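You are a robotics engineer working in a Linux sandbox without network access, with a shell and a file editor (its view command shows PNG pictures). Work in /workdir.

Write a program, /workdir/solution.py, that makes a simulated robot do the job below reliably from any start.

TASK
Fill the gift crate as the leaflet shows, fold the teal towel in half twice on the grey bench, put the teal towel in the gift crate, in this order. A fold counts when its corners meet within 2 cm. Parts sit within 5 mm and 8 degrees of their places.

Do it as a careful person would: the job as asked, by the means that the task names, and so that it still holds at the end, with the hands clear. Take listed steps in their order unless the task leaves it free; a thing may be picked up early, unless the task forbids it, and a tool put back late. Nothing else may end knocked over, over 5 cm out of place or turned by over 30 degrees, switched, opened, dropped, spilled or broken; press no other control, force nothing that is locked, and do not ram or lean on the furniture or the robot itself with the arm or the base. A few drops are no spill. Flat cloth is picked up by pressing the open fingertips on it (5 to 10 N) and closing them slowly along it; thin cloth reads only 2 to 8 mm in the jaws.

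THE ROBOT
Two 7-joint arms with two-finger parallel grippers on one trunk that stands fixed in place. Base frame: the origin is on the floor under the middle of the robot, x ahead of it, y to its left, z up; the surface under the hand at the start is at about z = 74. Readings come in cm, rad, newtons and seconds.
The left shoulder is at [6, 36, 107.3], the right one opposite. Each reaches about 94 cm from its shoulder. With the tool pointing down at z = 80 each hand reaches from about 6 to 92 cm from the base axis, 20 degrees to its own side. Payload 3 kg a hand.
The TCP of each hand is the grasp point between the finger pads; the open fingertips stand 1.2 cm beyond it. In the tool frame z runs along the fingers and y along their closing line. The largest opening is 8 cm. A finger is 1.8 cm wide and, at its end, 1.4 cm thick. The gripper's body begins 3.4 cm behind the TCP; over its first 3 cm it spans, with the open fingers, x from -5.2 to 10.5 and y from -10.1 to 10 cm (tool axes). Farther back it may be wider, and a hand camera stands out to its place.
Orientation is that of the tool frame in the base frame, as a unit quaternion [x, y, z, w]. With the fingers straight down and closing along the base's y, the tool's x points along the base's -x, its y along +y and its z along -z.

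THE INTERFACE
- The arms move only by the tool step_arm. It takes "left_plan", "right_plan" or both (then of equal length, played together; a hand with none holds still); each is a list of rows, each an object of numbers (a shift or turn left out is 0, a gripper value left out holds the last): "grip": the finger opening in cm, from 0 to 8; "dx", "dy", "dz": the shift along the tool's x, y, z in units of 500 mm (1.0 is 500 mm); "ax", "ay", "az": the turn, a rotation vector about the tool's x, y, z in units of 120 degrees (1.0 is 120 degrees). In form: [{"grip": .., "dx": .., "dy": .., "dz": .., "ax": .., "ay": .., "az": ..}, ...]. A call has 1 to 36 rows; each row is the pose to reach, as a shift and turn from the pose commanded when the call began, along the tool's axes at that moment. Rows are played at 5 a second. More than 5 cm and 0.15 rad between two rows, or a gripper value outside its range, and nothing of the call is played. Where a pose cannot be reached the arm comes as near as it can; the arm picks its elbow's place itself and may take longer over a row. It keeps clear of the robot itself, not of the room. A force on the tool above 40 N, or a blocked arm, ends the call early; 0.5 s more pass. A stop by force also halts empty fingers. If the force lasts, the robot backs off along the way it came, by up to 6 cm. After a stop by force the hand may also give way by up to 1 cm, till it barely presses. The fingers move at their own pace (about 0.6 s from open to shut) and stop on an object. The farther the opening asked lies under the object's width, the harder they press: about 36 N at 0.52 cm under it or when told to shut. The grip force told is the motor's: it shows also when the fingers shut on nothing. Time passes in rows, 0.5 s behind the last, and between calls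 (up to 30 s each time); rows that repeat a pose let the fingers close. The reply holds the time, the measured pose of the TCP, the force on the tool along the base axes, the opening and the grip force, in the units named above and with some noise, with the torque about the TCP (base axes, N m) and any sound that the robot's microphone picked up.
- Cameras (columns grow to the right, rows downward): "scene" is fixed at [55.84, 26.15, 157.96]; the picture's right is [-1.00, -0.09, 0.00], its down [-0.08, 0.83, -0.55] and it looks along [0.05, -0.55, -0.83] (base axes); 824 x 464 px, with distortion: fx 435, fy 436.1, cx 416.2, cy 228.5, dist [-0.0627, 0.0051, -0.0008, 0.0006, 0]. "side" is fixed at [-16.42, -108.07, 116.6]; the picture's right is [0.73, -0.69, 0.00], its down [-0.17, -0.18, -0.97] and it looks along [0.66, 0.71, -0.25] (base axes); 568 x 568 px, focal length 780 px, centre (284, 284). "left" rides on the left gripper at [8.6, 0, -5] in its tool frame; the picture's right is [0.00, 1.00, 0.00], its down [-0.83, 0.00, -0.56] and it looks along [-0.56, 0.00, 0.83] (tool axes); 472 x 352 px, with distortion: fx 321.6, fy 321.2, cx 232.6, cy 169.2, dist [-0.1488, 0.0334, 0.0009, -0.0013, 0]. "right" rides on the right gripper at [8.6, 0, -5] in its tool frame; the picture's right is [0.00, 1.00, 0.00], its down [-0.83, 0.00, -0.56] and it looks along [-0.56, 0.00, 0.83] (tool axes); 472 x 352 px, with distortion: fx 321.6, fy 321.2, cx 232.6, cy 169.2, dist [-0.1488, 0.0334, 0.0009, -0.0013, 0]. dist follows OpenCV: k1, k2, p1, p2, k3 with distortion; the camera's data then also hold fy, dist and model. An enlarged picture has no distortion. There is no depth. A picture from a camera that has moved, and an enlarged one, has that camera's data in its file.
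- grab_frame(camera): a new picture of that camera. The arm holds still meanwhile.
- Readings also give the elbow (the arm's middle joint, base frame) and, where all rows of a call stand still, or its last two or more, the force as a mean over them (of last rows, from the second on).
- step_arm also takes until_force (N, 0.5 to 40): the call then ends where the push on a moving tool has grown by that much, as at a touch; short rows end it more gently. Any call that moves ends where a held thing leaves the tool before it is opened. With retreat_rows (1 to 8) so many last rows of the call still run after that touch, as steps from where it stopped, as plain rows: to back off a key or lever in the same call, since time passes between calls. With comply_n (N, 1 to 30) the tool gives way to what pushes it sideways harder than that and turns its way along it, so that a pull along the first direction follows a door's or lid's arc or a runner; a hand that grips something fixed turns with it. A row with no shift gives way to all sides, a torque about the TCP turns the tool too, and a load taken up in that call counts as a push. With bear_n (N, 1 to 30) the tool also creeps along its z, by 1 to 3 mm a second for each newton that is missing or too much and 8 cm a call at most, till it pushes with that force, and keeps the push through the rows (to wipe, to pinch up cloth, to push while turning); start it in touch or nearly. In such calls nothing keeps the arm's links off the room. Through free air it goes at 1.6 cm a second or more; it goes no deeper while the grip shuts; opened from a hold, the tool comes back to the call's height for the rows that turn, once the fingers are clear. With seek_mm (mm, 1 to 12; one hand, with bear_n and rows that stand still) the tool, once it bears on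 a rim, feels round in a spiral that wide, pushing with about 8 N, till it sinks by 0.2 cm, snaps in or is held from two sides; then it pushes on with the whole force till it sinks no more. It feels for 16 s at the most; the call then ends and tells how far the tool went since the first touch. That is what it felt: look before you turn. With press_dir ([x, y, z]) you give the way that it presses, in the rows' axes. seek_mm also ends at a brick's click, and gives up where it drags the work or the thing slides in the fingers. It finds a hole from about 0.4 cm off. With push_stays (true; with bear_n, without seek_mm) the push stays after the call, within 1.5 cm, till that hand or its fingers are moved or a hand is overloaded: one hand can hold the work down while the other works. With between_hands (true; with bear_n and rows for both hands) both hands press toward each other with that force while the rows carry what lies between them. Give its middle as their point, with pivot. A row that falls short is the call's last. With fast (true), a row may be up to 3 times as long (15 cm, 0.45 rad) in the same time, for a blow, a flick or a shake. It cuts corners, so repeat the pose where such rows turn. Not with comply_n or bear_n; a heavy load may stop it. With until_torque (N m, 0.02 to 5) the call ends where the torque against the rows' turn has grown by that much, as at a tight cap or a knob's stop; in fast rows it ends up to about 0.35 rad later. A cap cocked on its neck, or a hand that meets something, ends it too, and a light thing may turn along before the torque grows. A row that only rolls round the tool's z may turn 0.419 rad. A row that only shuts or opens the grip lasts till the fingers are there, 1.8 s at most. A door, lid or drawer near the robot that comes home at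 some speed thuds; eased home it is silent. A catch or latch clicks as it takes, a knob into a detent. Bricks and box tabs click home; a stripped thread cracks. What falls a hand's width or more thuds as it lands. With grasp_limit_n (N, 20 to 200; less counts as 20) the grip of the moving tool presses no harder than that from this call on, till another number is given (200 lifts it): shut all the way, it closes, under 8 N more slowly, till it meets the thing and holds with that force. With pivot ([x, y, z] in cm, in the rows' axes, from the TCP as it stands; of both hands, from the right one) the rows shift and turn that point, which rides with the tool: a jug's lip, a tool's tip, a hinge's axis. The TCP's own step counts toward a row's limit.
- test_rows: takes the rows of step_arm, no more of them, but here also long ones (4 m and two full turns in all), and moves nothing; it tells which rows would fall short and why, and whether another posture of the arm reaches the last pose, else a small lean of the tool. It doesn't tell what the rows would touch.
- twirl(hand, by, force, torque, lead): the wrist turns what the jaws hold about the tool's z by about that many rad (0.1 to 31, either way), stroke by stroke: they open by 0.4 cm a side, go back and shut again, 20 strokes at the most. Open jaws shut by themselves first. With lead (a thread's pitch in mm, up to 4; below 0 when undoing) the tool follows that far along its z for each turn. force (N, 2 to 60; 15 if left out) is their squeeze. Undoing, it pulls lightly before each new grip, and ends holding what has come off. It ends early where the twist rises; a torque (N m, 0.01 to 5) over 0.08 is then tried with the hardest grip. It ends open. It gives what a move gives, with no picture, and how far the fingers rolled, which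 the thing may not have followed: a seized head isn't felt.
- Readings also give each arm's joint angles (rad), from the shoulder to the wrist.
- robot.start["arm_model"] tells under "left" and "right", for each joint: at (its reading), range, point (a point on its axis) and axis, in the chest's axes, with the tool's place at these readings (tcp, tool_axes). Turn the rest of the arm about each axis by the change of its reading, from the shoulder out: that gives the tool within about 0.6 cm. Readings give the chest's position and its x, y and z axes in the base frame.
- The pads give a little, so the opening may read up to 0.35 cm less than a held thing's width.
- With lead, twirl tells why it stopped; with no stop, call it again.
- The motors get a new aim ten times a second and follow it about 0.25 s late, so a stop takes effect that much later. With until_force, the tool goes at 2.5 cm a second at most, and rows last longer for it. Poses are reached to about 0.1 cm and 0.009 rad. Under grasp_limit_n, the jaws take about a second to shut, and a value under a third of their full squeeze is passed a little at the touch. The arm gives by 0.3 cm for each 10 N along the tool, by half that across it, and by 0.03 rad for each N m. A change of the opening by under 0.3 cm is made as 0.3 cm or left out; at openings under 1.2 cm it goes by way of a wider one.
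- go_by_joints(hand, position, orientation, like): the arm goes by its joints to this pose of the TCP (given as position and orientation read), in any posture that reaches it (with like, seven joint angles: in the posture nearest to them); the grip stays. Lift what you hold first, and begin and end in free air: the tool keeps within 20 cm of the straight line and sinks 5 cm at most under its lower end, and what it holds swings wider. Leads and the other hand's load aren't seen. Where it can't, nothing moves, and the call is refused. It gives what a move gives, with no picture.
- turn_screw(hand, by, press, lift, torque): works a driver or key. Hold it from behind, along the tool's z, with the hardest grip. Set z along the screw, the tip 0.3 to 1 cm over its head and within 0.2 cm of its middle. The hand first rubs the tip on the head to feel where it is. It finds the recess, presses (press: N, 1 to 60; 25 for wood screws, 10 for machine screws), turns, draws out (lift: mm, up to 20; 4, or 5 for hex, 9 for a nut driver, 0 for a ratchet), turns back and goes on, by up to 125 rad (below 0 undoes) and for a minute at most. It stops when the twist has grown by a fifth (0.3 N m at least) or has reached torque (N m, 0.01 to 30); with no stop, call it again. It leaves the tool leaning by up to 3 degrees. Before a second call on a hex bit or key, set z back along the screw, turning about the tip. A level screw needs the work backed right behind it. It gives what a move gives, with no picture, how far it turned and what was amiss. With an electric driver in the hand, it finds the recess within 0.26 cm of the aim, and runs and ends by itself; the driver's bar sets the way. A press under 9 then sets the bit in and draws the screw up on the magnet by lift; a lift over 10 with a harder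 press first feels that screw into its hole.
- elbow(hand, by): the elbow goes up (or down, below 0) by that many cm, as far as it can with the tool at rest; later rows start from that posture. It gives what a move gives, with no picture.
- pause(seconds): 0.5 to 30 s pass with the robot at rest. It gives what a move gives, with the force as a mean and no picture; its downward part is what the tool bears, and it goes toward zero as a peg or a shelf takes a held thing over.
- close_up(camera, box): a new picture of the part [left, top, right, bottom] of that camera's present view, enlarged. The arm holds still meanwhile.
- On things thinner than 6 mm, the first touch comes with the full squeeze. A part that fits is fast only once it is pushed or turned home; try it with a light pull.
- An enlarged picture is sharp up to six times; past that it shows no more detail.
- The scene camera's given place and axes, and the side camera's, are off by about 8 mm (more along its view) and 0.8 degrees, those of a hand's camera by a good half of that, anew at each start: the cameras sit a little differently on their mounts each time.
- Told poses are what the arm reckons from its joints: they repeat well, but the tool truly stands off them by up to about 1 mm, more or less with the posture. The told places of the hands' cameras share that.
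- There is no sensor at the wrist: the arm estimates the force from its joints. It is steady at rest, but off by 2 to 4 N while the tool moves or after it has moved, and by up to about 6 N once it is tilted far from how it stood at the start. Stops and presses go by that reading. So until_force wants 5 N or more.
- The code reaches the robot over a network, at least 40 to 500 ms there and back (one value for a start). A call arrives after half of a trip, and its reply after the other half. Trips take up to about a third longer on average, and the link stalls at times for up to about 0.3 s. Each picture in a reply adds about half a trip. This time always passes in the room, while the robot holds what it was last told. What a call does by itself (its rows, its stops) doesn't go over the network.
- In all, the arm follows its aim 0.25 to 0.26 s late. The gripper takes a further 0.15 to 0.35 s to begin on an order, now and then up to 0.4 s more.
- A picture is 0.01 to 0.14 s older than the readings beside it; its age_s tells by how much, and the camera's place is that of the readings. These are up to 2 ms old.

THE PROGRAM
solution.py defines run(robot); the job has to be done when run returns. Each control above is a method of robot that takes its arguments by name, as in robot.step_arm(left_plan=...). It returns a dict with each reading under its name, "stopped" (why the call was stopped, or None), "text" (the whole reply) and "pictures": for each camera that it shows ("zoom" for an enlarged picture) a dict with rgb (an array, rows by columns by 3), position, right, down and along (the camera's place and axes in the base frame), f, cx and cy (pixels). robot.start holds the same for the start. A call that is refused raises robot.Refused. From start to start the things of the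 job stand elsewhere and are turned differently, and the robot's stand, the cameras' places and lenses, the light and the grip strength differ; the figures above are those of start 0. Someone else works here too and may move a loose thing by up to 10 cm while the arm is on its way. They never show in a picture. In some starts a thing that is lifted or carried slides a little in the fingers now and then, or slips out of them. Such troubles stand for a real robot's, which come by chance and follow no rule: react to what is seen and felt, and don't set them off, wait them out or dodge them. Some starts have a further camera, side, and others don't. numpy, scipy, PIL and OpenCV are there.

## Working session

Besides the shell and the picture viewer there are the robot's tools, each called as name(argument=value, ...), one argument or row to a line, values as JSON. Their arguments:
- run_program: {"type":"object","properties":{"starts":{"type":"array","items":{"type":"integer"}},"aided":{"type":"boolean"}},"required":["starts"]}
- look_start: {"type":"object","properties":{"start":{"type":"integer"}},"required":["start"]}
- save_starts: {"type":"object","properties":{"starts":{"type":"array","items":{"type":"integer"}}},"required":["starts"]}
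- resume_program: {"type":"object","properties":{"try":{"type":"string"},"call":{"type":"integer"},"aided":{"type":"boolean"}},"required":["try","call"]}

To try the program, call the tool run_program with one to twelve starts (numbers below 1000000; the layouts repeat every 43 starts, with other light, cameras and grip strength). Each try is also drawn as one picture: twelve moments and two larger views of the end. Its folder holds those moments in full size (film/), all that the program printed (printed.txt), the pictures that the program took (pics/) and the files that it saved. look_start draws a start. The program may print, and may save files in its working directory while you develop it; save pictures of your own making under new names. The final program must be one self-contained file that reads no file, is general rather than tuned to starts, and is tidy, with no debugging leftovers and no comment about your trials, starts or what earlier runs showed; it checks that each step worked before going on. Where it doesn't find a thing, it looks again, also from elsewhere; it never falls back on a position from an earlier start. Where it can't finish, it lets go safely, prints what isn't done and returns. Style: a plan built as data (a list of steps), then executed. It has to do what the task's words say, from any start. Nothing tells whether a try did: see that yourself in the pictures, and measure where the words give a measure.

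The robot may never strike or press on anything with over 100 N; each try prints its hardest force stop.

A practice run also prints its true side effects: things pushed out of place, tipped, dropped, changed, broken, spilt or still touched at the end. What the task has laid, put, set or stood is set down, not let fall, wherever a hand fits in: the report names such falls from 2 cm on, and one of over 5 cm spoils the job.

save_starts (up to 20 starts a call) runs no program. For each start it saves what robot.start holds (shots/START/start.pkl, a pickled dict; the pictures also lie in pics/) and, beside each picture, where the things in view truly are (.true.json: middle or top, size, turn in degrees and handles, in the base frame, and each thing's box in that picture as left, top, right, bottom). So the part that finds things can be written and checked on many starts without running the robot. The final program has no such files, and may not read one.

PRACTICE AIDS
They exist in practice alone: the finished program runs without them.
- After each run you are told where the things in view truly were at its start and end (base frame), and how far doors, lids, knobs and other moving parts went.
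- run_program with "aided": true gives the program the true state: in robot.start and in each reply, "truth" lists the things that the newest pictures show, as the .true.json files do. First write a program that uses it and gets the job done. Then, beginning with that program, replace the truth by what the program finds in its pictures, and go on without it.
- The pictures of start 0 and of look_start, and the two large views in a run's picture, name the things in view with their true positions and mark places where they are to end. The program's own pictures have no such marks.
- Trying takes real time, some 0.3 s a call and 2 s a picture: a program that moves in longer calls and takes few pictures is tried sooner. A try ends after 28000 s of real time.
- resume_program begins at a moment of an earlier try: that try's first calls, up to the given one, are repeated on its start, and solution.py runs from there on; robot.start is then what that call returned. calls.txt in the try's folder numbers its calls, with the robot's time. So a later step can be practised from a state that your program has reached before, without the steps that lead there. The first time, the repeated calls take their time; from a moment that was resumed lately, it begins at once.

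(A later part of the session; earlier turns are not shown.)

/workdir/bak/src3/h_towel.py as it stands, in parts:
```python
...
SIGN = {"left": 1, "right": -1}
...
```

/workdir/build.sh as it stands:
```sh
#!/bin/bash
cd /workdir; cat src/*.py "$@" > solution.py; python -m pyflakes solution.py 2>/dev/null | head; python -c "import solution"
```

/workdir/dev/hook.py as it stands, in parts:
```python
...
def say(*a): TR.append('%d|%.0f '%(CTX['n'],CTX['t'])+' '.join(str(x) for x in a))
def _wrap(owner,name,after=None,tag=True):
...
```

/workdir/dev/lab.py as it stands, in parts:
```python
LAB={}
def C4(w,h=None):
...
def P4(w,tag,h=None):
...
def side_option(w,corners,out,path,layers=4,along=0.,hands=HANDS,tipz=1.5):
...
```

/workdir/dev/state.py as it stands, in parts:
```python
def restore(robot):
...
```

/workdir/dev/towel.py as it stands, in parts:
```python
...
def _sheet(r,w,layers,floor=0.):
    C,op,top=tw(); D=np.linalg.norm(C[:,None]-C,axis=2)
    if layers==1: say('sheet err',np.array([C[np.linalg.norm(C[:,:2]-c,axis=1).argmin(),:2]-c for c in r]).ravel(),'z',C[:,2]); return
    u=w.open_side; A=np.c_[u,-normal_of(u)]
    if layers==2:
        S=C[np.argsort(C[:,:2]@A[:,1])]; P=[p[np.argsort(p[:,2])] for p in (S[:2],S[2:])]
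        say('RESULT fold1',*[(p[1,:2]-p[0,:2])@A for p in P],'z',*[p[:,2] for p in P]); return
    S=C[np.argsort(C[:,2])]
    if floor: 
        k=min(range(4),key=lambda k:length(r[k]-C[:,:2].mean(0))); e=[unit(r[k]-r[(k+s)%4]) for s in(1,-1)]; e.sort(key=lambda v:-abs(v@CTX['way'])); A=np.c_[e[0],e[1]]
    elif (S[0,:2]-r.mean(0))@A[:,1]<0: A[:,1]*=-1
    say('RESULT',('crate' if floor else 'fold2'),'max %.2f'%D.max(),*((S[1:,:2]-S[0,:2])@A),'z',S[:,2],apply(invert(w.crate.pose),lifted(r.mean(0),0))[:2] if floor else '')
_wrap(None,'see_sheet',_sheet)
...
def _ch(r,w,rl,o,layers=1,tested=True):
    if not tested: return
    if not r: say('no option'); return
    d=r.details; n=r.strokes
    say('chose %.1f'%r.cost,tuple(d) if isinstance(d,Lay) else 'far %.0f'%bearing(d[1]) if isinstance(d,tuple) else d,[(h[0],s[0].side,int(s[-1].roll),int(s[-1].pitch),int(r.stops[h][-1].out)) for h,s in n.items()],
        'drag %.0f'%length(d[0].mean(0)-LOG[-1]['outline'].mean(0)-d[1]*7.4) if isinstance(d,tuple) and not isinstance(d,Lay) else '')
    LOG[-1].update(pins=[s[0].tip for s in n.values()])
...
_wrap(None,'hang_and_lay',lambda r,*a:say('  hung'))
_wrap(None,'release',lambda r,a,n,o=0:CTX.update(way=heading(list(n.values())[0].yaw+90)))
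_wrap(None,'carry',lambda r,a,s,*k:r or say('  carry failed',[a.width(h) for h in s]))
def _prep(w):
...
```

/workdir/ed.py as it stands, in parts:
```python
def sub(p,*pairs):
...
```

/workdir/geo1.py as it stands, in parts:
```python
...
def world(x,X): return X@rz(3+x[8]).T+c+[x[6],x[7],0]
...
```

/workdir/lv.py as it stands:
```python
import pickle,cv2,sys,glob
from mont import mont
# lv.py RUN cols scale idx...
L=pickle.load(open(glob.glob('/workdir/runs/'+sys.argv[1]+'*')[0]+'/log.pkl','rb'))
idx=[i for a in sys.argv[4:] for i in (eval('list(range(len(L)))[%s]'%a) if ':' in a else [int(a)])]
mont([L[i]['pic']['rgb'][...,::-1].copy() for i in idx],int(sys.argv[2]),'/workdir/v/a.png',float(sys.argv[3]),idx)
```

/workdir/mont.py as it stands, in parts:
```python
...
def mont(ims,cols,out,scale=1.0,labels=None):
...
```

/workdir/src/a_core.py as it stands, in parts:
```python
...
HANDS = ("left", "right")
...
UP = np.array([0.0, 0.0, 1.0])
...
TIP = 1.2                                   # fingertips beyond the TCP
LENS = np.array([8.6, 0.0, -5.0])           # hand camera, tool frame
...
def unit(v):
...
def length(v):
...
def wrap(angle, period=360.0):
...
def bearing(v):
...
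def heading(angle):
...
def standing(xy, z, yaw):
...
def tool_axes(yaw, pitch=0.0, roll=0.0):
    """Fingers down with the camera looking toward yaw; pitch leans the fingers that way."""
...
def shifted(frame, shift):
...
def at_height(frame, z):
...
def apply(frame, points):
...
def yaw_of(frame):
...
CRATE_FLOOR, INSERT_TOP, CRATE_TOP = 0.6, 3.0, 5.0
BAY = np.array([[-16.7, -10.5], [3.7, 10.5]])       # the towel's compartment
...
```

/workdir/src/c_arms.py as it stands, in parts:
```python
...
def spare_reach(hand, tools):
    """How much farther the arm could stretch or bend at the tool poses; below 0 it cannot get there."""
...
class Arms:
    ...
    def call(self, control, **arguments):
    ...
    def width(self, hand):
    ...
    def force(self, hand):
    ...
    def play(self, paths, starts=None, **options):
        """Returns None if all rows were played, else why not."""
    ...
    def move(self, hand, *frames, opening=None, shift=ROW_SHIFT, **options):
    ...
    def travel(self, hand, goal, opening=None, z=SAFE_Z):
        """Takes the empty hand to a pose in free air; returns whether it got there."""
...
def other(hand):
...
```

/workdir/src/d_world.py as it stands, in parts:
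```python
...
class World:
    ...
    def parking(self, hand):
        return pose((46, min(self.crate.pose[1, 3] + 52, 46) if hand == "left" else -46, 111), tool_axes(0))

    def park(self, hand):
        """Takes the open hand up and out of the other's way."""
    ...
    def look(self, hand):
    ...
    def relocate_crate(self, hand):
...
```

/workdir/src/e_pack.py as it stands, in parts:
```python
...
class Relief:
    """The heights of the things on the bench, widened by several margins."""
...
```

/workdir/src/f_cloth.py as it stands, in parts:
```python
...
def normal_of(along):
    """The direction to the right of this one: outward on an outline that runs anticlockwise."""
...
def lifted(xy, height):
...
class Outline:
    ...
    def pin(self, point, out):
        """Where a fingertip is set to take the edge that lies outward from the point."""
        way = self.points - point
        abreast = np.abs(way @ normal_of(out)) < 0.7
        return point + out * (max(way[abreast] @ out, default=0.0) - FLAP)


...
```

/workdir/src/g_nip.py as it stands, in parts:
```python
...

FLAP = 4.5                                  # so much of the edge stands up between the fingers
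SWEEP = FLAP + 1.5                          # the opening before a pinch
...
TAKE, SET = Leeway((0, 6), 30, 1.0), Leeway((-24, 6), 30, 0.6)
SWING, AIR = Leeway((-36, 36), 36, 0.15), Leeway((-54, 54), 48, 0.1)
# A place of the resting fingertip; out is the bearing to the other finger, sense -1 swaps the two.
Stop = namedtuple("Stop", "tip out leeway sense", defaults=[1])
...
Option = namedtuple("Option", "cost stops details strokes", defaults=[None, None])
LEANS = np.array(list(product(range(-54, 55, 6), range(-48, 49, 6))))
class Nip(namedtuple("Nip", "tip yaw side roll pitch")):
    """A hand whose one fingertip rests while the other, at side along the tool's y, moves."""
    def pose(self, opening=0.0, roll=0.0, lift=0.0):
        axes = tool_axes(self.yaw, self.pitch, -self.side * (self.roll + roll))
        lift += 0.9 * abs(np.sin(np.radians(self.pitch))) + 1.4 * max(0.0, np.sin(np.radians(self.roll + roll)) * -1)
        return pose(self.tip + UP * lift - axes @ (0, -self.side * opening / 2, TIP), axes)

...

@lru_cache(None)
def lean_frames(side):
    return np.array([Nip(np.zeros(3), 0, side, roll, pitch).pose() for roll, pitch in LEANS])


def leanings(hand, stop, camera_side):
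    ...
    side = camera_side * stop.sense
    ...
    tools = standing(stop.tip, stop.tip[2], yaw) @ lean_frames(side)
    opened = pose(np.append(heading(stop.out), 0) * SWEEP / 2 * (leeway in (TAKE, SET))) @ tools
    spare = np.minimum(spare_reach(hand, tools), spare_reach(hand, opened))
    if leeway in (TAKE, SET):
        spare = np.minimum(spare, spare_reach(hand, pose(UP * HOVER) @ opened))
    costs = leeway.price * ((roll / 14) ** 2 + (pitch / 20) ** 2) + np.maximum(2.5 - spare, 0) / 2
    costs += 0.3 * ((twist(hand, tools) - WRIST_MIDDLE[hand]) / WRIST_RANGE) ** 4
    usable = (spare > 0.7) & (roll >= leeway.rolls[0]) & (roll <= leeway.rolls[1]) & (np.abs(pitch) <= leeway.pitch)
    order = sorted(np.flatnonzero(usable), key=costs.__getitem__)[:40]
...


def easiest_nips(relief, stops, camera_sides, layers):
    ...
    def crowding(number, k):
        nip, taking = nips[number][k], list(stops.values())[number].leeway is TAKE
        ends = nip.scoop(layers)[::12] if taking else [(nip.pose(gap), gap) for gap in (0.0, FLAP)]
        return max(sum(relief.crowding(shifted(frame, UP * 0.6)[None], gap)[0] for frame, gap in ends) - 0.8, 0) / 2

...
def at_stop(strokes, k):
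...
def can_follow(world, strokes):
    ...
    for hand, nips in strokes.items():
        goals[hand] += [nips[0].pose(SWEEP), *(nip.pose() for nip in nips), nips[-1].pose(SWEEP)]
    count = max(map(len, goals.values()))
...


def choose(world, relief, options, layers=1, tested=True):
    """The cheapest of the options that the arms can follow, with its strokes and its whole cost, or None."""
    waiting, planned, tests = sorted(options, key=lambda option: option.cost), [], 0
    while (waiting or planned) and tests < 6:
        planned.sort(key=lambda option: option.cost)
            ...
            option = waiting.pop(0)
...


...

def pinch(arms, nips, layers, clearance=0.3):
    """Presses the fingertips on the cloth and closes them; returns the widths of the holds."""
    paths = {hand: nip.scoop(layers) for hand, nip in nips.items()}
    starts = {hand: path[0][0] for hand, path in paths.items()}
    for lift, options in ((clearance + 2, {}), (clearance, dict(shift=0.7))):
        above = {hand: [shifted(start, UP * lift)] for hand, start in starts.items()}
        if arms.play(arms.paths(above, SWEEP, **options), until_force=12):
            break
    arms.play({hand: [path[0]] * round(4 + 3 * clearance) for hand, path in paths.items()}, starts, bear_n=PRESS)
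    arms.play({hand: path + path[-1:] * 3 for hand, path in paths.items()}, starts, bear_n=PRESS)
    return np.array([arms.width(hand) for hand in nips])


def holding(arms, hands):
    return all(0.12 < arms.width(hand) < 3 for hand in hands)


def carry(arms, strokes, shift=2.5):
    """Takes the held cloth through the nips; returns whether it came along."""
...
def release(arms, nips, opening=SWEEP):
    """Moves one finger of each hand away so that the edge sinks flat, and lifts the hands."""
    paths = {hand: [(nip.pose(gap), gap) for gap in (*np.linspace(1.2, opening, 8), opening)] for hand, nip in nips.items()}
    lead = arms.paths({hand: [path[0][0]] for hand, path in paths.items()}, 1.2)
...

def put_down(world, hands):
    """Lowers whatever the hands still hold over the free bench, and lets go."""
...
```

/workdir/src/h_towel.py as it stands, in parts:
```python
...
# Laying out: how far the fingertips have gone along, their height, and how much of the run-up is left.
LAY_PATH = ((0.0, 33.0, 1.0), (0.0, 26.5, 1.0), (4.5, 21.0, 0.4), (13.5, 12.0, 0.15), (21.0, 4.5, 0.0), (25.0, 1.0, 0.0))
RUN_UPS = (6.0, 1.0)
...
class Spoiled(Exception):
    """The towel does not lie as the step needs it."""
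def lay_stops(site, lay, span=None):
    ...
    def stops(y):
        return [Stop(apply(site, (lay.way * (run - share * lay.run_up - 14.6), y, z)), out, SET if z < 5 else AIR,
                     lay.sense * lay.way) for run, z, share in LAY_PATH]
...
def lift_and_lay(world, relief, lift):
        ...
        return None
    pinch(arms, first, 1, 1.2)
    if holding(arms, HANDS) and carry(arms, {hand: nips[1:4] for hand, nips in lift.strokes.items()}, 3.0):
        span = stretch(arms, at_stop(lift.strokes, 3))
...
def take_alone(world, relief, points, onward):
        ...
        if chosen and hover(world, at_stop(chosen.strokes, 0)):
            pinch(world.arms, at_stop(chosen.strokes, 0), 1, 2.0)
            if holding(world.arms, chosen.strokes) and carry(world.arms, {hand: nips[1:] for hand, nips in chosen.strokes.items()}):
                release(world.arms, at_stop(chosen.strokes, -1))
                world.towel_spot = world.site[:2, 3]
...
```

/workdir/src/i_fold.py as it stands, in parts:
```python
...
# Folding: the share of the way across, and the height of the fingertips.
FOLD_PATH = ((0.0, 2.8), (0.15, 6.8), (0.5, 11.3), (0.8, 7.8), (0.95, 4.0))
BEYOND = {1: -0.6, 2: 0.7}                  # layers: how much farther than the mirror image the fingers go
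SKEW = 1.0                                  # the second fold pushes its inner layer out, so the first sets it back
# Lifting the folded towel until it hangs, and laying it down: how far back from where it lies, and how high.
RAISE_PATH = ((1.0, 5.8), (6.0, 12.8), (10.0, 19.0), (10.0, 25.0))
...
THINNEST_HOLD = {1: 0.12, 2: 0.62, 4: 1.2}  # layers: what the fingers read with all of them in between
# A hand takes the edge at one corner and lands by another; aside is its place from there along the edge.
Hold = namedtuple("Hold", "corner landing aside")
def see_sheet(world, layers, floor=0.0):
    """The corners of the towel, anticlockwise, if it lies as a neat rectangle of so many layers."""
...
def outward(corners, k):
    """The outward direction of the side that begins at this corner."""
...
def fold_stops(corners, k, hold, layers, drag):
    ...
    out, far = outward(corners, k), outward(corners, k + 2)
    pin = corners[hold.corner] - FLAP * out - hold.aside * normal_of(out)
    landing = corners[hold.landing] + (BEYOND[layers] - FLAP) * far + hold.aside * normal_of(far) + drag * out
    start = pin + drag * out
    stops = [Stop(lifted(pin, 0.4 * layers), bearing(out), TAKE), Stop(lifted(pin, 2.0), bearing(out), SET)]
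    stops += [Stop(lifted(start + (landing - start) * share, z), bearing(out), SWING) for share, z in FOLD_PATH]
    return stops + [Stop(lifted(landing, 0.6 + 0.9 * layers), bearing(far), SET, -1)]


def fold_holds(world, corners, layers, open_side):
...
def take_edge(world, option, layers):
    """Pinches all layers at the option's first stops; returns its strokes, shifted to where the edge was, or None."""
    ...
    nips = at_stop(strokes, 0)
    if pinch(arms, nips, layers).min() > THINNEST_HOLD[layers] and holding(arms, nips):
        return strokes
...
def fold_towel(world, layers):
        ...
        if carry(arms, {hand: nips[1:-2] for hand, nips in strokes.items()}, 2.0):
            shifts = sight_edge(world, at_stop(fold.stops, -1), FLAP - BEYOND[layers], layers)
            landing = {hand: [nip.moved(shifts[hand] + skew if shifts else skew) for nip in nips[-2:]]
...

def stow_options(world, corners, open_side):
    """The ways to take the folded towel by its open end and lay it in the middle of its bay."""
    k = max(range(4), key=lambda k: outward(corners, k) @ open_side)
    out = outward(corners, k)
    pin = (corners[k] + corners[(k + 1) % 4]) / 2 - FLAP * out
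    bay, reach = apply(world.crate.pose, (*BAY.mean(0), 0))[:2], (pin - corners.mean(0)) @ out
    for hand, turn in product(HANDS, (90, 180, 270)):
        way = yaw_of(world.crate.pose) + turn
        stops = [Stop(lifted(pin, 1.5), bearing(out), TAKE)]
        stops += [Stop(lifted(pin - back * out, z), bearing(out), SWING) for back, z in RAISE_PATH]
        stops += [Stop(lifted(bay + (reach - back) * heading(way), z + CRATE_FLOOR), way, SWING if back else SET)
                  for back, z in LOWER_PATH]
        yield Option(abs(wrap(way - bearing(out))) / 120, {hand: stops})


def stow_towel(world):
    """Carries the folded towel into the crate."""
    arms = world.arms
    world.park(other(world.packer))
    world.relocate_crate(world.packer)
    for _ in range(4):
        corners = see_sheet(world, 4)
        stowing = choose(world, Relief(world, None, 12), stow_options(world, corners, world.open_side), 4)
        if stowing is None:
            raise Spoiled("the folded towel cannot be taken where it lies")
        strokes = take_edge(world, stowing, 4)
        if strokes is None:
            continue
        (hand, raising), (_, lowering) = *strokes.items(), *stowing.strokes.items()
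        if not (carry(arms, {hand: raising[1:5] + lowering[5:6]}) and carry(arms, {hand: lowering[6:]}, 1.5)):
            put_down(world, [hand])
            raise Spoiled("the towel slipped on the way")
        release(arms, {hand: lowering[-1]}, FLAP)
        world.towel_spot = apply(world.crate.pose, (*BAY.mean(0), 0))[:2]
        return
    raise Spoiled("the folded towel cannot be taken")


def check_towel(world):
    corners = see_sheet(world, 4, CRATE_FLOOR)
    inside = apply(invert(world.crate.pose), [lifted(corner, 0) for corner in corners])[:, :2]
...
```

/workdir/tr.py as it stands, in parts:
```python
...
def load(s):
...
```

View /workdir/v/a.png

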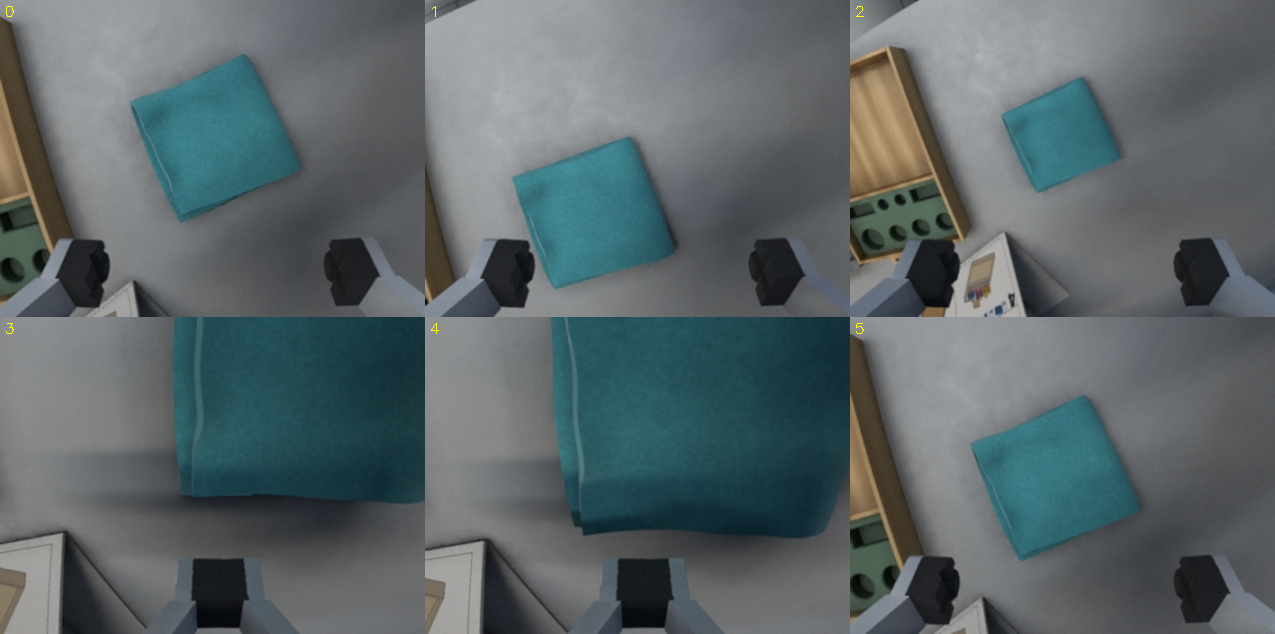

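```bash
cd /workdir && cat >> dev/lab.py <<'EOF'
def observe(w,h,target,yaw,dist=24,pitch=32,zoom=True):
    axes=tool_axes(yaw,pitch); T=pose(np.array(target)-axes@(unit([-0.56,0,0.83])*dist+LENS),axes)
    w.arms.travel(h,T,8); return T
def snap(w,h,box=(136,100,336,250)):
    p=w.arms.call('close_up',camera=h,box=list(box))['pictures']['zoom']; LOG.append(dict(cam=h,tag='snap',pic=p,t=CTX['t']))
EOF
cat > dev/l1.py <<'EOF'

def run(robot):
    w=restore(robot); a=w.arms; w.open_side=LAB['u']=heading(-91)
    C=P4(w,'start'); corners=see_sheet(w,4)
    for roll in (0,10,20,30,-10,-20):
        T=pose((45,22,74+TIP+3.4*abs(np.sin(np.radians(roll)))+.8),tool_axes(0,0,roll))
        a.travel('left',shifted(T,UP*2),4,z=80); a.move('left',T,opening=4); a.play({'left':[(T,4)]*12},bear_n=6)
        P=a.pose('left'); print(roll,'%.2f %.1f'%(P[2,3]-74,np.degrees(np.arcsin(P[2,1]))),a.force('left'),np.array(a.readings['left_moment']))
    a.move('left',at_height(P,90))
    THINNEST_HOLD[4]=.3
    for d in (3,3):
        corners=see_sheet(w,4)
        o=side_option(w,corners,-w.open_side,[(0,4),(d/2,9),(d,5),(d+3,2)],hands=['left'])
        s=take_edge(w,o,4); print('w',a.width('left'))
        observe(w,'right',s['left'][0].tip,25,27)
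        P4(w,' held');snap(w,'right'); carry(a,{h:n[1:3] for h,n in s.items()}); P4(w,' up');w.look('right'); carry(a,{h:n[3:] for h,n in s.items()}); P4(w,' down');w.look('right')
        release(a,at_stop(s,-1),FLAP)
        P4(w,'after');w.look('right')
    see_sheet(w,4)
EOF
./build.sh dev/state.py dev/lab.py dev/l1.py dev/hook.py dev/towel.py
```

```text
(no output)
```

resume_program(
  try="034_start10",
  call=128,
  aided=true,
)

```text
start 10: the program ran to its end; ended at 361 s after 92 calls; force stops 0; side effects: none; picture: runs/038_start10/film.png
truly, at the start (base frame, cm): gift crate middle [49.7, -18.5, 76.5], turned -99.0 degrees; small shampoo bottle middle [52.9, -42.7, 78.8], turned -90.0 degrees; small body wash bottle middle [58.6, -39.5, 78.8], turned -90.0 degrees; small lotion bottle middle [52.9, -36.3, 78.8], turned -90.0 degrees; hand cream jar middle [36.2, -36.8, 76.6], turned -90.0 degrees; guest soap carton middle [47.2, -39.5, 77.5], turned -90.0 degrees; lip balm middle [31.6, -48.4, 77.3], turned -62.0 degrees; scent roller middle [42.0, -35.3, 78.4], turned -90.0 degrees; nail brush carton middle [40.3, -48.2, 76.6], turned -8.0 degrees; gift card middle [63.9, -39.5, 78.9], turned -90.0 degrees; teal towel middle [49.9, 8.8, 76.1], its own corners [[44.7, 3.6, 75.8], [47.1, 11.7, 74.2], [42.4, 9.8, 74.3], [62.4, 1.9, 74.4]], 24% lying open; grey bench top [68.5, -33.5, 74.0], turned -90.0 degrees; gift crate top [43.2, -17.5, 74.6], turned -99.0 degrees; toiletries holder middle [49.1, -39.5, 75.7], turned -90.0 degrees
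truly, at the end (base frame, cm): gift crate middle [49.7, -18.5, 76.5], turned -99.0 degrees; small shampoo bottle middle [52.9, -42.7, 78.8], turned -90.0 degrees; small body wash bottle middle [58.6, -39.5, 78.8], turned -90.0 degrees; small lotion bottle middle [52.9, -36.3, 78.8], turned -90.0 degrees; hand cream jar middle [36.2, -36.8, 76.6], turned -90.0 degrees; guest soap carton middle [47.2, -39.5, 77.5], turned -90.0 degrees; lip balm middle [31.6, -48.4, 77.3], turned -62.0 degrees; scent roller middle [42.0, -35.3, 78.4], turned -90.0 degrees; nail brush carton middle [40.3, -48.2, 76.6], turned -8.0 degrees; gift card middle [63.9, -39.5, 78.9], turned -90.0 degrees; teal towel middle [58.0, 23.6, 75.2], its own corners [[64.1, 15.3, 75.3], [63.4, 16.5, 77.2], [64.5, 16.2, 74.3], [64.0, 15.4, 74.8]], 27% lying open; grey bench top [68.5, -33.5, 74.0], turned -90.0 degrees; gift crate top [43.2, -17.5, 74.6], turned -99.0 degrees; toiletries holder middle [49.1, -39.5, 75.7], turned -90.0 degrees
start [ 1.  -0.5] [ 1.1 -0.4] [ 0.3 -1.4] z [0.3 0.8 1.4 3.1] h1.4
0 1.26 0.0 [-1.4  1.3  8.1] [ 0.02 -0.03 -0.01]
10 1.81 10.0 [ 2.5 -0.8  2.4] [0.07 0.25 0.08]
20 2.33 19.8 [0.3 0.4 4.9] [-0.28  0.08  0.04]
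30 2.76 29.8 [ 2.4 -0.6  5.1] [-0.36  0.2   0.19]
-10 1.80 -9.9 [0.8 0.9 5. ] [0.08 0.02 0.03]
-20 2.34 -20.0 [0.5 2.2 4.3] [ 0.04 -0.02 -0.05]
w 1.05
 held [ 1.  -0.5] [ 1.1 -0.4] [ 0.3 -1.5] z [0.3 0.8 1.3 3.1] h1.5
 up [ 1.  -0.5] [ 1.2 -0.3] [ 0.8 -1.5] z [0.3 0.6 1.2 2.8] h1.7
 down [ 1.  -0.5] [ 1.1 -0.3] [ 0.2 -1.4] z [0.3 0.8 1.3 3.2] h1.4
after [ 1.  -0.5] [ 1.1 -0.4] [ 0.1 -1.3] z [0.3 0.8 1.3 3.1] h1.3
w 1.14
 held [ 0.9 -0.6] [ 1.  -0.4] [ 0.  -1.4] z [0.3 0.8 1.3 3.2] h1.4
 up [ 0.9 -0.5] [ 1.  -0.4] [ 0.4 -1.1] z [0.3 0.6 1.2 2.6] h1.2
 down [ 0.8 -0.6] [ 0.9 -0.5] [-0.3 -1.2] z [0.3 0.8 1.3 3.2] h1.4
after [ 0.8 -0.5] [ 0.9 -0.4] [-0.3 -1.1] z [0.3 0.8 1.3 3.2] h1.4
```

```bash
cd /workdir && python lv.py 038 4 0.75 6:14
```

```text
(no output)
```

View /workdir/v/a.png

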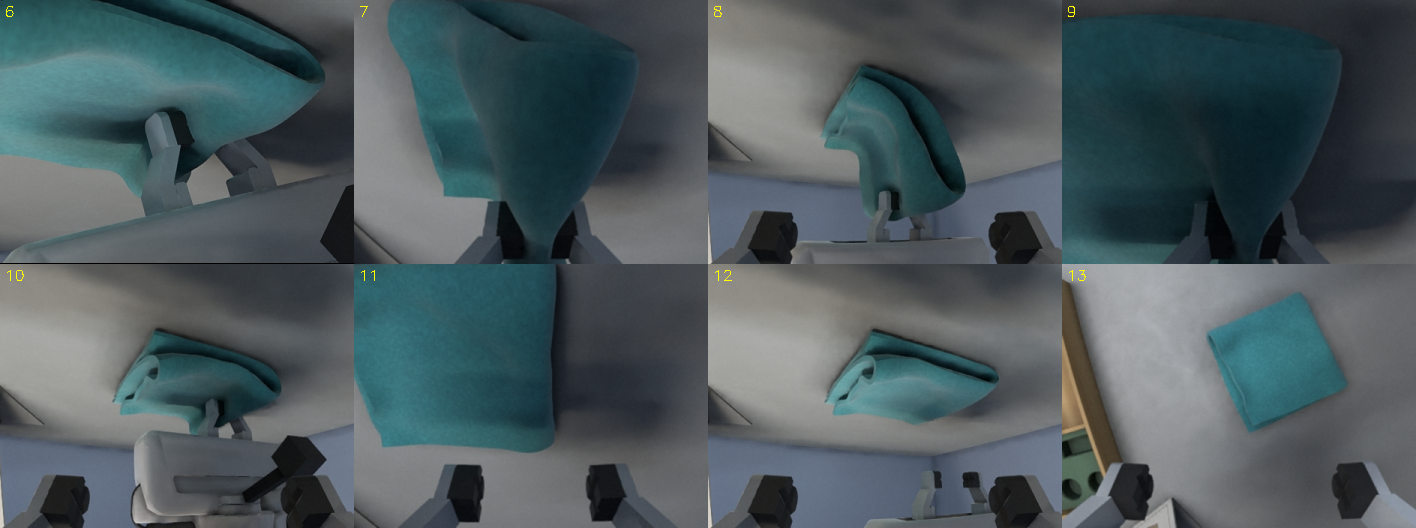

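```bash
cd /workdir && python mklab.py 034_start42 && cat > dev/l1.py <<'EOF'

def scoop(self,layers):
    path=[]
    for opening in np.linspace(SWEEP,0,round(2*SWEEP)+1):
        roll=min(np.degrees(LAB['drop']/(opening+1.4)),LAB['cap'])
        path.append((self.pose(max(opening,0.3*layers),roll),opening))
    return path
Nip.scoop=scoop
def run(robot):
    global FLAP,SWEEP
    w=restore(robot); a=w.arms; LAB.update(drop=.2,cap=7.5); THINNEST_HOLD[1]=-1
    for h in HANDS: w.park(h)
    show=[]
    for n,(k,end,flap) in enumerate([(0,0,2),(1,0,2.5),(2,0,3),(3,0,3.5),(0,1,3),(1,1,3.5),(2,1,2),(3,1,2.5)]):
        FLAP=flap; SWEEP=flap+1.5
        C=C4(w,'left') if n==0 else C
        R=C[:,:2]; R=R[np.argsort([bearing(c-R.mean(0)) for c in R])]
        out=outward(R,k); c=R[(k+end)%4]; i=np.linalg.norm(C[:,:2]-c,axis=1).argmin(); z0=C[i,2]
        pin=c-FLAP*out-(2.2 if end==0 else -2.2)*normal_of(out)
        stops=[Stop(lifted(pin,.4),bearing(out),TAKE),Stop(lifted(pin,5),bearing(out),SET),Stop(lifted(pin,1),bearing(out),SET)]
        o=choose(w,None,[Option(0.,{h:stops}) for h in HANDS])
        s=take_edge(w,o,1)
        if not s: print(n,'none'); continue
        (h,N),=s.items(); w0=a.width(h); T=a.pose(h); z1=T[2,3]
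        carry(a,{h:N[1:2]}); C=C4(w,h); show.append(len(LOG)-1); d=C[i]-N[1].tip; w1=a.width(h)
        carry(a,{h:N[2:]}); release(a,{h:N[2]},SWEEP); C=C4(w,h)
        print(n,h[0],N[0].side,'flap',flap,'w %.2f %.2f z %.2f'%(w0,w1,z1),'corner out %.1f up %.1f'%(d[:2]@out,d[2]),'after out %.1f z %.1f->%.1f'%((C[i,:2]-N[2].tip[:2])@out-flap,z0-74,C[i,2]-74))
    print(show)
EOF
./build.sh dev/state.py dev/lab.py dev/l1.py dev/hook.py dev/towel.py
```

```text
(no output)
```

resume_program(
  try="034_start42",
  call=92,
  aided=true,
)

```text
start 42: the program ran to its end; ended at 267 s after 76 calls; force stops 0; side effects: none; picture: runs/039_start42/film.png
truly, at the start (base frame, cm): gift crate middle [48.4, -18.6, 76.5], turned -94.0 degrees; small shampoo bottle middle [52.9, -42.7, 78.8], turned -90.0 degrees; small body wash bottle middle [58.6, -39.5, 78.8], turned -90.0 degrees; small lotion bottle middle [52.9, -36.3, 78.8], turned -90.0 degrees; hand cream jar middle [36.2, -36.8, 76.6], turned -90.0 degrees; guest soap carton middle [47.2, -39.5, 77.5], turned -90.0 degrees; lip balm middle [36.2, -43.5, 77.7], turned -90.0 degrees; scent roller middle [42.0, -35.3, 78.4], turned -90.0 degrees; nail brush carton middle [46.4, -48.5, 76.6], turned -90.0 degrees; gift card middle [63.9, -39.5, 78.9], turned -90.0 degrees; teal towel middle [44.4, 12.4, 76.3], its own corners [[37.7, 9.5, 76.5], [42.9, 16.8, 74.3], [37.3, 14.5, 74.3], [54.5, 3.1, 74.3]], 24% lying open; grey bench top [68.5, -33.5, 74.0], turned -90.0 degrees; gift crate top [41.9, -18.1, 74.6], turned -94.0 degrees; toiletries holder middle [49.0, -39.5, 75.7], turned -90.0 degrees; gift set leaflet middle [80.0, -24.0, 87.3], turned -87.0 degrees
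truly, at the end (base frame, cm): gift crate middle [48.4, -18.6, 76.5], turned -94.0 degrees; small shampoo bottle middle [52.9, -42.7, 78.8], turned -90.0 degrees; small body wash bottle middle [58.6, -39.5, 78.8], turned -90.0 degrees; small lotion bottle middle [52.9, -36.3, 78.8], turned -90.0 degrees; hand cream jar middle [36.2, -36.8, 76.6], turned -90.0 degrees; guest soap carton middle [47.2, -39.5, 77.5], turned -90.0 degrees; lip balm middle [36.2, -43.5, 77.7], turned -90.0 degrees; scent roller middle [42.0, -35.3, 78.4], turned -90.0 degrees; nail brush carton middle [46.4, -48.5, 76.6], turned -90.0 degrees; gift card middle [63.9, -39.5, 78.9], turned -90.0 degrees; teal towel middle [51.4, 18.8, 74.3], its own corners [[38.0, 34.7, 74.6], [66.7, 32.4, 74.5], [64.7, 3.1, 75.2], [35.5, 5.4, 75.0]], 100% lying open; gift crate top [41.9, -18.1, 74.6], turned -94.0 degrees
0 r 1 flap 2 w 0.62 0.28 z 75.60 corner out -0.1 up 0.2 after out -0.4 z 1.2->1.0
1 r -1 flap 2.5 w 0.39 0.39 z 75.48 corner out -0.3 up 0.4 after out -0.9 z 0.3->1.3
2 l 1 flap 3 w 0.48 0.39 z 75.46 corner out -0.1 up 0.8 after out -0.3 z 0.4->0.5
3 r 1 flap 3.5 w 0.30 0.30 z 75.60 corner out 0.2 up 0.8 after out -0.5 z 1.0->0.6
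4 none
 run
    s=take_edge(w,o,1)
  File "solution.py", line 2150, in take_edge
    shifts = hover(world, at_stop(option.strokes, 0)) and sight_edge(world, at_stop(option.stops, 0), FLAP, layers)
                                  ^^^^^^^^^^^^^^
AttributeError: 'NoneType' object has no attribute 'strokes'
```

```bash
cd /workdir && python - <<'EOF'
import pickle,cv2
from mont import mont
L=pickle.load(open('runs/039_start42/log.pkl','rb'))
idx=[i for i,l in enumerate(L) if l['w']<1]
mont([L[i]['pic']['rgb'][170:,120:350,::-1].copy() for i in idx],4,'v/a.png',1.5,idx)
EOF
grep -v sight runs/039_start42/trace.txt | cut -c1-200 | head -20
```

```text
5|166 chose 0.1 None [('r', 1, 0, 0, -91)] 
11|181 pinch [('right', 0.62, 75.6, 0, 0, 126)]
17|188 chose 0.0 None [('r', -1, 0, 0, -2)] 
23|201 pinch [('right', 0.39, 75.48, 0, 0, 51)]
29|207 chose 0.0 None [('l', 1, 0, 0, 86)] 
38|227 pinch [('left', 0.48, 75.46, 0, 0, 2)]
44|234 chose 0.0 None [('r', 1, 0, 0, 176)] 
52|252 pinch [('right', 0.3, 75.6, 0, 0, 24)]
58|259 chose 0.0 None [('l', -1, 0, 0, -94)] 
59|260   SHORT ['hover']
60|261   SHORT ['hover']
60|261   still wound right
61|262   SHORT ['hover']
62|263   SHORT ['hover']
63|264   SHORT ['hover']
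63|264   still wound right
64|264   SHORT ['hover']
65|265   SHORT ['hover']
65|265   still wound right
66|267   SHORT ['hover']
```

View /workdir/v/a.png

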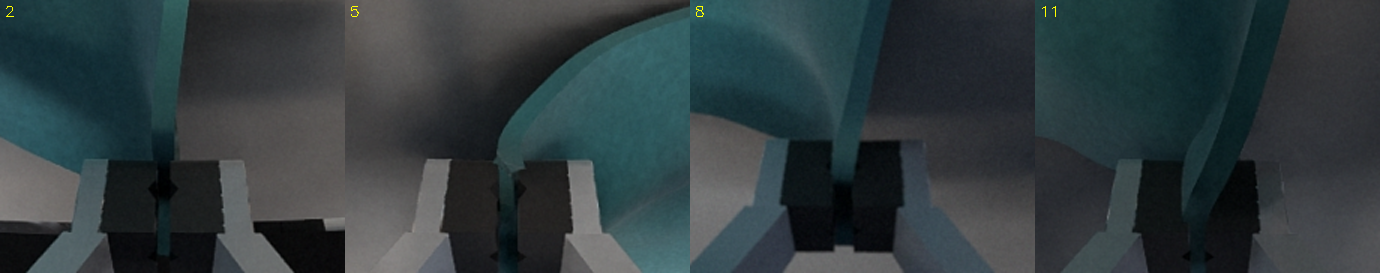

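```bash
cd /workdir
python - <<'EOF'
from ed import sub
sub('src/g_nip.py',
(('FLAP = 4.5 ','# A place of the resting'),'''# By the number of layers: how much of the edge stands up between the fingers, how much lower the
# sweeping finger goes than the resting one, and the least that the fingers read with all layers between them.
FLAP = {1: 3.3, 2: 3.6, 4: 4.5}
DIP = {1: 0.2, 2: 0.64, 4: 1.3}
THINNEST_HOLD = {1: 0.12, 2: 0.5, 4: 0.9}
SWEEP = 6.0                                 # the opening before a pinch
FINGER = 1.4
PRESS = 9.0
HOVER = 8.0

# How the hand may lean: its least, best and most roll about the held edge, the most pitch, and the cost of leaning.
Leeway = namedtuple("Leeway", "rolls pitch price")
TAKE, SET, LAND = Leeway((0, 0, 6), 30, 1.0), Leeway((-24, 0, 6), 30, 0.6), Leeway((-24, 30, 30), 30, 0.25)
SWING, AIR = Leeway((-36, 0, 36), 36, 0.15), Leeway((-54, 0, 54), 48, 0.1)
'''),
('''        lift += 0.9 * abs(np.sin(np.radians(self.pitch))) + 1.4 * max(0.0, np.sin(np.radians(self.roll + roll)) * -1)
''','''        lift += 0.9 * abs(np.sin(np.radians(self.pitch))) - FINGER * min(0.0, np.sin(np.radians(self.roll + roll)))
'''),
(('    def scoop(self','@lru_cache(None)\ndef lean_frames'),'''    def scoop(self, layers, ease=0.0):
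        """The moving finger sweeps along the bench, under the edge, to the resting one."""
        path = []
        for opening in np.linspace(SWEEP, 0, 13):
            roll = min(np.degrees((DIP[layers] - ease) / (opening + FINGER)), 4 + 3.5 * layers)
            path.append((self.pose(max(opening, 0.3 * layers), roll), opening))
        return path

    def withdrawn(self, opening):
        """The pose with the moving finger so far off and no lower than when it was shut."""
        return self.pose(opening, max(self.roll, 0) * (min((0.5 + FINGER) / (opening + FINGER), 1) - 1))


'''),
('''    opened = pose(np.append(heading(stop.out), 0) * SWEEP / 2 * (leeway in (TAKE, SET))) @ tools
    spare = np.minimum(spare_reach(hand, tools), spare_reach(hand, opened))
    if leeway in (TAKE, SET):
        spare = np.minimum(spare, spare_reach(hand, pose(UP * HOVER) @ opened))
    costs = leeway.price * ((roll / 14) ** 2 + (pitch / 20) ** 2) + np.maximum(2.5 - spare, 0) / 2
''','''    spare, (least, best, most) = spare_reach(hand, tools), leeway.rolls
    if leeway in (TAKE, SET, LAND):
        opened = standing(stop.tip, stop.tip[2], yaw) @ lean_frames(side, SWEEP)
        spare = np.min([spare, spare_reach(hand, opened), spare_reach(hand, pose(UP * HOVER) @ opened)], axis=0)
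    costs = leeway.price * (((roll - best) / 14) ** 2 + (pitch / 20) ** 2) + np.maximum(2.5 - spare, 0) / 2
'''),
('(roll >= leeway.rolls[0]) & (roll <= leeway.rolls[1])','(roll >= least) & (roll <= most)'),
('''def lean_frames(side):
    return np.array([Nip(np.zeros(3), 0, side, roll, pitch).pose() for roll, pitch in LEANS])''','''def lean_frames(side, opening=0.0):
    return np.array([Nip(np.zeros(3), 0, side, roll, pitch).withdrawn(opening) for roll, pitch in LEANS])'''),
("[(nip.pose(gap), gap) for gap in (0.0, FLAP)]","[(nip.withdrawn(gap), gap) for gap in (0.0, FLAP[layers])]"),
("nips[-1].pose(SWEEP)]","nips[-1].withdrawn(SWEEP)]"),
('''    waiting, planned, tests = sorted(options, key=lambda option: option.cost), [], 0
''','''    def crossing(hand, stops):
        room = min(SIGN[hand] * (stop.tip - world.parking(other(hand))[:3, 3])[1] for stop in stops)
        return max(16 - room, 0) / 4

    options = [option._replace(cost=option.cost + crossing(*next(iter(option.stops.items()))))
               if len(option.stops) == 1 else option for option in options]
    waiting, planned, tests = sorted(options, key=lambda option: option.cost), [], 0
'''),
(('def pinch(','def holding('),'''def pinch(arms, nips, layers, clearance=0.3):
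    """Presses the fingertips on the cloth and closes them; where one catches on the bench, once more with less dip."""
    for ease in (0.0, 0.15):
        paths = {hand: nip.scoop(layers, ease) for hand, nip in nips.items()}
        starts = {hand: path[0][0] for hand, path in paths.items()}
        for lift, options in ((clearance + 2, {}), (clearance, dict(shift=0.7))):
            above = {hand: [shifted(start, UP * lift)] for hand, start in starts.items()}
            if arms.play(arms.paths(above, SWEEP, **options), until_force=12):
                break
        arms.play({hand: [path[0]] * round(4 + 3 * clearance) for hand, path in paths.items()}, starts, bear_n=PRESS)
        if not arms.play({hand: path + path[-1:] * 3 for hand, path in paths.items()}, starts, bear_n=PRESS):
            return holding(arms, nips) and min(arms.width(hand) for hand in nips) > THINNEST_HOLD[layers]
    return False


'''),
(('    paths = {hand: [(nip.pose(gap), gap) for gap in (*np.linspace','def put_down('),'''    gaps = (*np.linspace(1.2, opening, 8), opening)
    paths = {hand: [(nip.withdrawn(gap), gap) for gap in gaps] for hand, nip in nips.items()}
    lead = arms.paths({hand: [path[0][0]] for hand, path in paths.items()}, 1.2)
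    arms.play({hand: lead[hand][:-1] + path for hand, path in paths.items()})
    arms.play(arms.paths({hand: [shifted(path[-1][0], UP * HOVER)] for hand, path in paths.items()}, shift=1.6))


'''))
sub('src/f_cloth.py',('default=0.0) - FLAP)','default=0.0) - FLAP[1])'))
sub('src/h_towel.py',
('SET if z < 5 else AIR','LAND if z < 5 else AIR'),
('(21.0, 4.5, 0.0), (25.0, 1.0, 0.0))','(21.5, 4.5, 0.0), (26.2, 1.2, 0.0))'),
('''    pinch(arms, first, 1, 1.2)
    if holding(arms, HANDS) and carry(''','''    if pinch(arms, first, 1, 1.2) and carry('''),
('''            pinch(world.arms, at_stop(chosen.strokes, 0), 1, 2.0)
            if holding(world.arms, chosen.strokes) and carry(world.arms, {hand: nips[1:] for hand, nips in chosen.strokes.items()}):
''','''            onward = {hand: nips[1:] for hand, nips in chosen.strokes.items()}
            if pinch(world.arms, at_stop(chosen.strokes, 0), 1, 2.0) and carry(world.arms, onward):
'''))
sub('src/i_fold.py',
(('# Lifting the folded towel until','# A hand takes the edge'),'''# Drawing the folded towel over the crate's wall: how far the fingertips are short of their last place, and their height.
STOW_PATH = ((18.0, 14.0), (11.5, 11.5), (6.5, 8.0), (2.5, 4.8), (0.0, 2.2))
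'''),
('BEYOND = {1: -0.6, 2: 0.7} ','BEYOND = {1: -0.3, 2: 0.7} '),
('pin = corners[hold.corner] - FLAP * out','pin = corners[hold.corner] - FLAP[layers] * out'),
('(BEYOND[layers] - FLAP) * far','(BEYOND[layers] - FLAP[layers]) * far'),
('''    stops += [Stop(lifted(start + (landing - start) * share, z), bearing(out), SWING) for share, z in FOLD_PATH]
    return stops + [Stop(lifted(landing, 0.6 + 0.9 * layers), bearing(far), SET, -1)]
''','''    stops += [Stop(lifted(start + (landing - start) * share, z), bearing(out), SWING) for share, z in FOLD_PATH]
    return stops + [Stop(lifted(landing + back * out, 0.8 + 0.8 * layers + z), bearing(far), LAND, -1)
                    for back, z in ((1.2, 2.2), (0.0, 0.0))]
'''),
('(0.5, 11.3), (0.8, 7.8), (0.95, 4.0))','(0.5, 12.0), (0.8, 8.0))'),
('at_stop(option.stops, 0), FLAP, layers)','at_stop(option.stops, 0), FLAP[layers], layers)'),
('    if pinch(arms, nips, layers).min() > THINNEST_HOLD[layers] and holding(arms, nips):','    if pinch(arms, nips, layers):'),
('at_stop(fold.stops, -1), FLAP - BEYOND[layers], layers)','at_stop(fold.stops, -1), FLAP[layers] - BEYOND[layers], layers)'),
(('def stow_options(','def check_towel('),'''def stow_options(world, corners, open_side):
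    """The ways to take the folded towel by its spine and draw it into its bay, or else to the crate's side."""
    k = min(range(4), key=lambda k: outward(corners, k) @ open_side)
    out = outward(corners, k)
    pin = (corners[k] + corners[(k + 1) % 4]) / 2 - FLAP[4] * out
    way = yaw_of(world.crate.pose) + (90 if world.crate.pose[:2, 0] @ world.front[:2, 0] < 0 else -90)
    bay = apply(world.crate.pose, (*BAY.mean(0), 0))[:2]
    beside = apply(world.front, (11, 24, 0))[:2]
    for hand, (middle, floor, cost) in product(HANDS, ((bay, CRATE_FLOOR, 0), (beside, 0.0, 8))):
        if length(middle - corners.mean(0)) < 6:
            continue
        last = middle + (pin - corners.mean(0)) @ out * heading(way)
        stops = [Stop(lifted(pin, 1.5), bearing(out), TAKE), Stop(lifted(pin, 4.5), bearing(out), SWING),
                 Stop(lifted(pin - 2 * out, 14), bearing(out), SWING)]
        stops += [Stop(lifted(last - back * heading(way) * (1 if floor else 0.6), floor + z), way, SWING if back else LAND)
                  for back, z in STOW_PATH]
        yield Option(cost + abs(wrap(way - bearing(out))) / 120, {hand: stops}, (middle, floor))


def stow_towel(world):
    """Carries the folded towel into the crate."""
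    arms = world.arms
    world.park(other(world.packer))
    world.relocate_crate(world.packer)
    for _ in range(5):
        corners = see_sheet(world, 4)
        stowing = choose(world, Relief(world, None, 12), stow_options(world, corners, world.open_side), 4)
        if stowing is None:
            raise Spoiled("the folded towel cannot be taken where it lies")
        strokes = take_edge(world, stowing, 4)
        if strokes is None:
            continue
        (hand, raising), (_, lowering) = *strokes.items(), *stowing.strokes.items()
        if not (carry(arms, {hand: raising[1:3] + lowering[3:4]}, 2.0) and carry(arms, {hand: lowering[4:]}, 1.3)):
            put_down(world, [hand])
            raise Spoiled("the towel slipped on the way")
        release(arms, {hand: lowering[-1]}, FLAP[4])
        (world.towel_spot, floor), world.open_side = stowing.details, -heading(stowing.stops[hand][-1].out)
        if floor:
            return
    raise Spoiled("the folded towel cannot be taken")


'''))
sub('src/d_world.py',('''        return pose((46, min(self.crate.pose[1, 3] + 52, 46) if hand == "left" else -46, 111), tool_axes(0))''',
'''        place = (46, min(self.crate.pose[1, 3] + 52, 46), 111) if hand == "left" else (42, -56, 111)
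        return pose(place, tool_axes(0))'''))
sub('dev/towel.py',
(('    if floor: ','    say(\'RESULT\',(\'crate'),'''    if (S[0,:2]-r.mean(0))@A[:,1]<0: A[:,1]*=-1
'''),
("'far %.0f'%bearing(d[1]) if isinstance(d,tuple) else d","('far %.0f'%bearing(d[1]) if np.ndim(d[1]) else 'floor %.1f'%d[1]) if isinstance(d,tuple) else d"),
("if isinstance(d,tuple) and not isinstance(d,Lay) else ''","if isinstance(d,tuple) and not isinstance(d,Lay) and np.ndim(d[1]) else ''"),
("'max %.2f'%D.max()","'max %.1f h%.1f'%(D.max(),np.linalg.norm((C[:,None]-C)[...,:2],axis=2).max())"),
("_wrap(None,'release',lambda r,a,n,o=0:CTX.update(way=heading(list(n.values())[0].yaw+90)))\n",""))
EOF
grep -n "FLAP" src/*.py | cut -c1-140; grep -n FLAP mock.py; ./build.sh dev/hook.py dev/towel.py dev/only.py; ./mk.sh 14 1 17
```

```text
src/f_cloth.py:79:        return point + out * (max(way[abreast] @ out, default=0.0) - FLAP[1])
src/g_nip.py:5:FLAP = {1: 3.3, 2: 3.6, 4: 4.5}
src/g_nip.py:74:        ends = nip.scoop(layers)[::12] if taking else [(nip.withdrawn(gap), gap) for gap in (0.0, FLAP[layers])]
src/i_fold.py:35:    pin = corners[hold.corner] - FLAP[layers] * out - hold.aside * normal_of(out)
src/i_fold.py:36:    landing = corners[hold.landing] + (BEYOND[layers] - FLAP[layers]) * far + hold.aside * normal_of(far) + drag * out
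src/i_fold.py:95:    shifts = hover(world, at_stop(option.strokes, 0)) and sight_edge(world, at_stop(option.stops, 0), FLAP[layers], layers)
src/i_fold.py:123:            shifts = sight_edge(world, at_stop(fold.stops, -1), FLAP[layers] - BEYOND[layers], layers)
src/i_fold.py:138:    pin = (corners[k] + corners[(k + 1) % 4]) / 2 - FLAP[4] * out
src/i_fold.py:170:        release(arms, {hand: lowering[-1]}, FLAP[4])
== 1
   HIT hand gift crate -0.13
calls 132 pics 33 26s
see L1 area 192 [13.88 22.92] gap 8.0 
site [18. 37.] -0 front [ 44.31 -23.12] -1.5 [True, True]
see L1 area 192 [13.87 22.73] gap 7.8 
chose -11.6 (-1, 1, 1.0) [('l', 1, 30, 0, 178), ('r', -1, 30, 0, 178)] 
pinch [('left', 0.5, 76.97, 0, 0, -23), ('right', 0.5, 76.97, 0, 0, 103)]
stretch 18.7 25.1
see L1 area 642 [22.03 29.67] gap 0.3 
chose -21.9 (-1, 1, 6.0) [('l', 1, 30, 0, 178), ('r', -1, 30, 0, 178)] 
pinch [('left', 0.5, 76.97, 0, 0, -81), ('right', 0.5, 76.97, 0, 0, 56)]
stretch 24.9 25.1
see L1 area 867 [29.69 29.7 ] gap 0.4 
see L1 area 867 [29.68 29.69] gap 0.4 
chose 1.0 far -1 [('l', -1, 24, 0, -1), ('r', 1, 12, 12, -1)] drag 0
pinch [('left', 0.5, 75.87, 0, 0, -79), ('right', 0.5, 75.87, 0, 0, 47)]
== 17
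Stopped: the towel does not come flat. Not done: spread the towel; fold the towel in half; fold it in half again; put the towel in the crate; check the towel in the crate
calls 317 pics 31 88s
  SHORT []
  SHORT []
see L1 area 190 [13.78 22.61] gap 7.7 
site [18. 33.] -0 front [ 56.31 -19.58] 1.5 [True, True]
see L1 area 190 [13.78 22.77] gap 7.8 
chose -5.6 (-1, -1, 1.0) [('l', -1, 30, 6, 181), ('r', 1, 30, 6, 181)] 
pinch [('left', 0.5, 76.97, 0, 0, -64), ('right', 0.5, 77.06, 0, 6, 70)]
stretch 15.4 24.9
see L1 area 642 [22.   29.73] gap 0.4 
chose -13.5 [5.96 0.13] [('l', -1, 30, 0, 181), ('r', 1, 30, 0, 181)] 
chose 0.1 None [('l', -1, 0, 6, 225)] 
pinch [('left', 0.5, 78.17, 0, 0, -29)]
  slid [5.96 0.13]
see L1 area 847 [29.59 29.64] gap 4.3 
```

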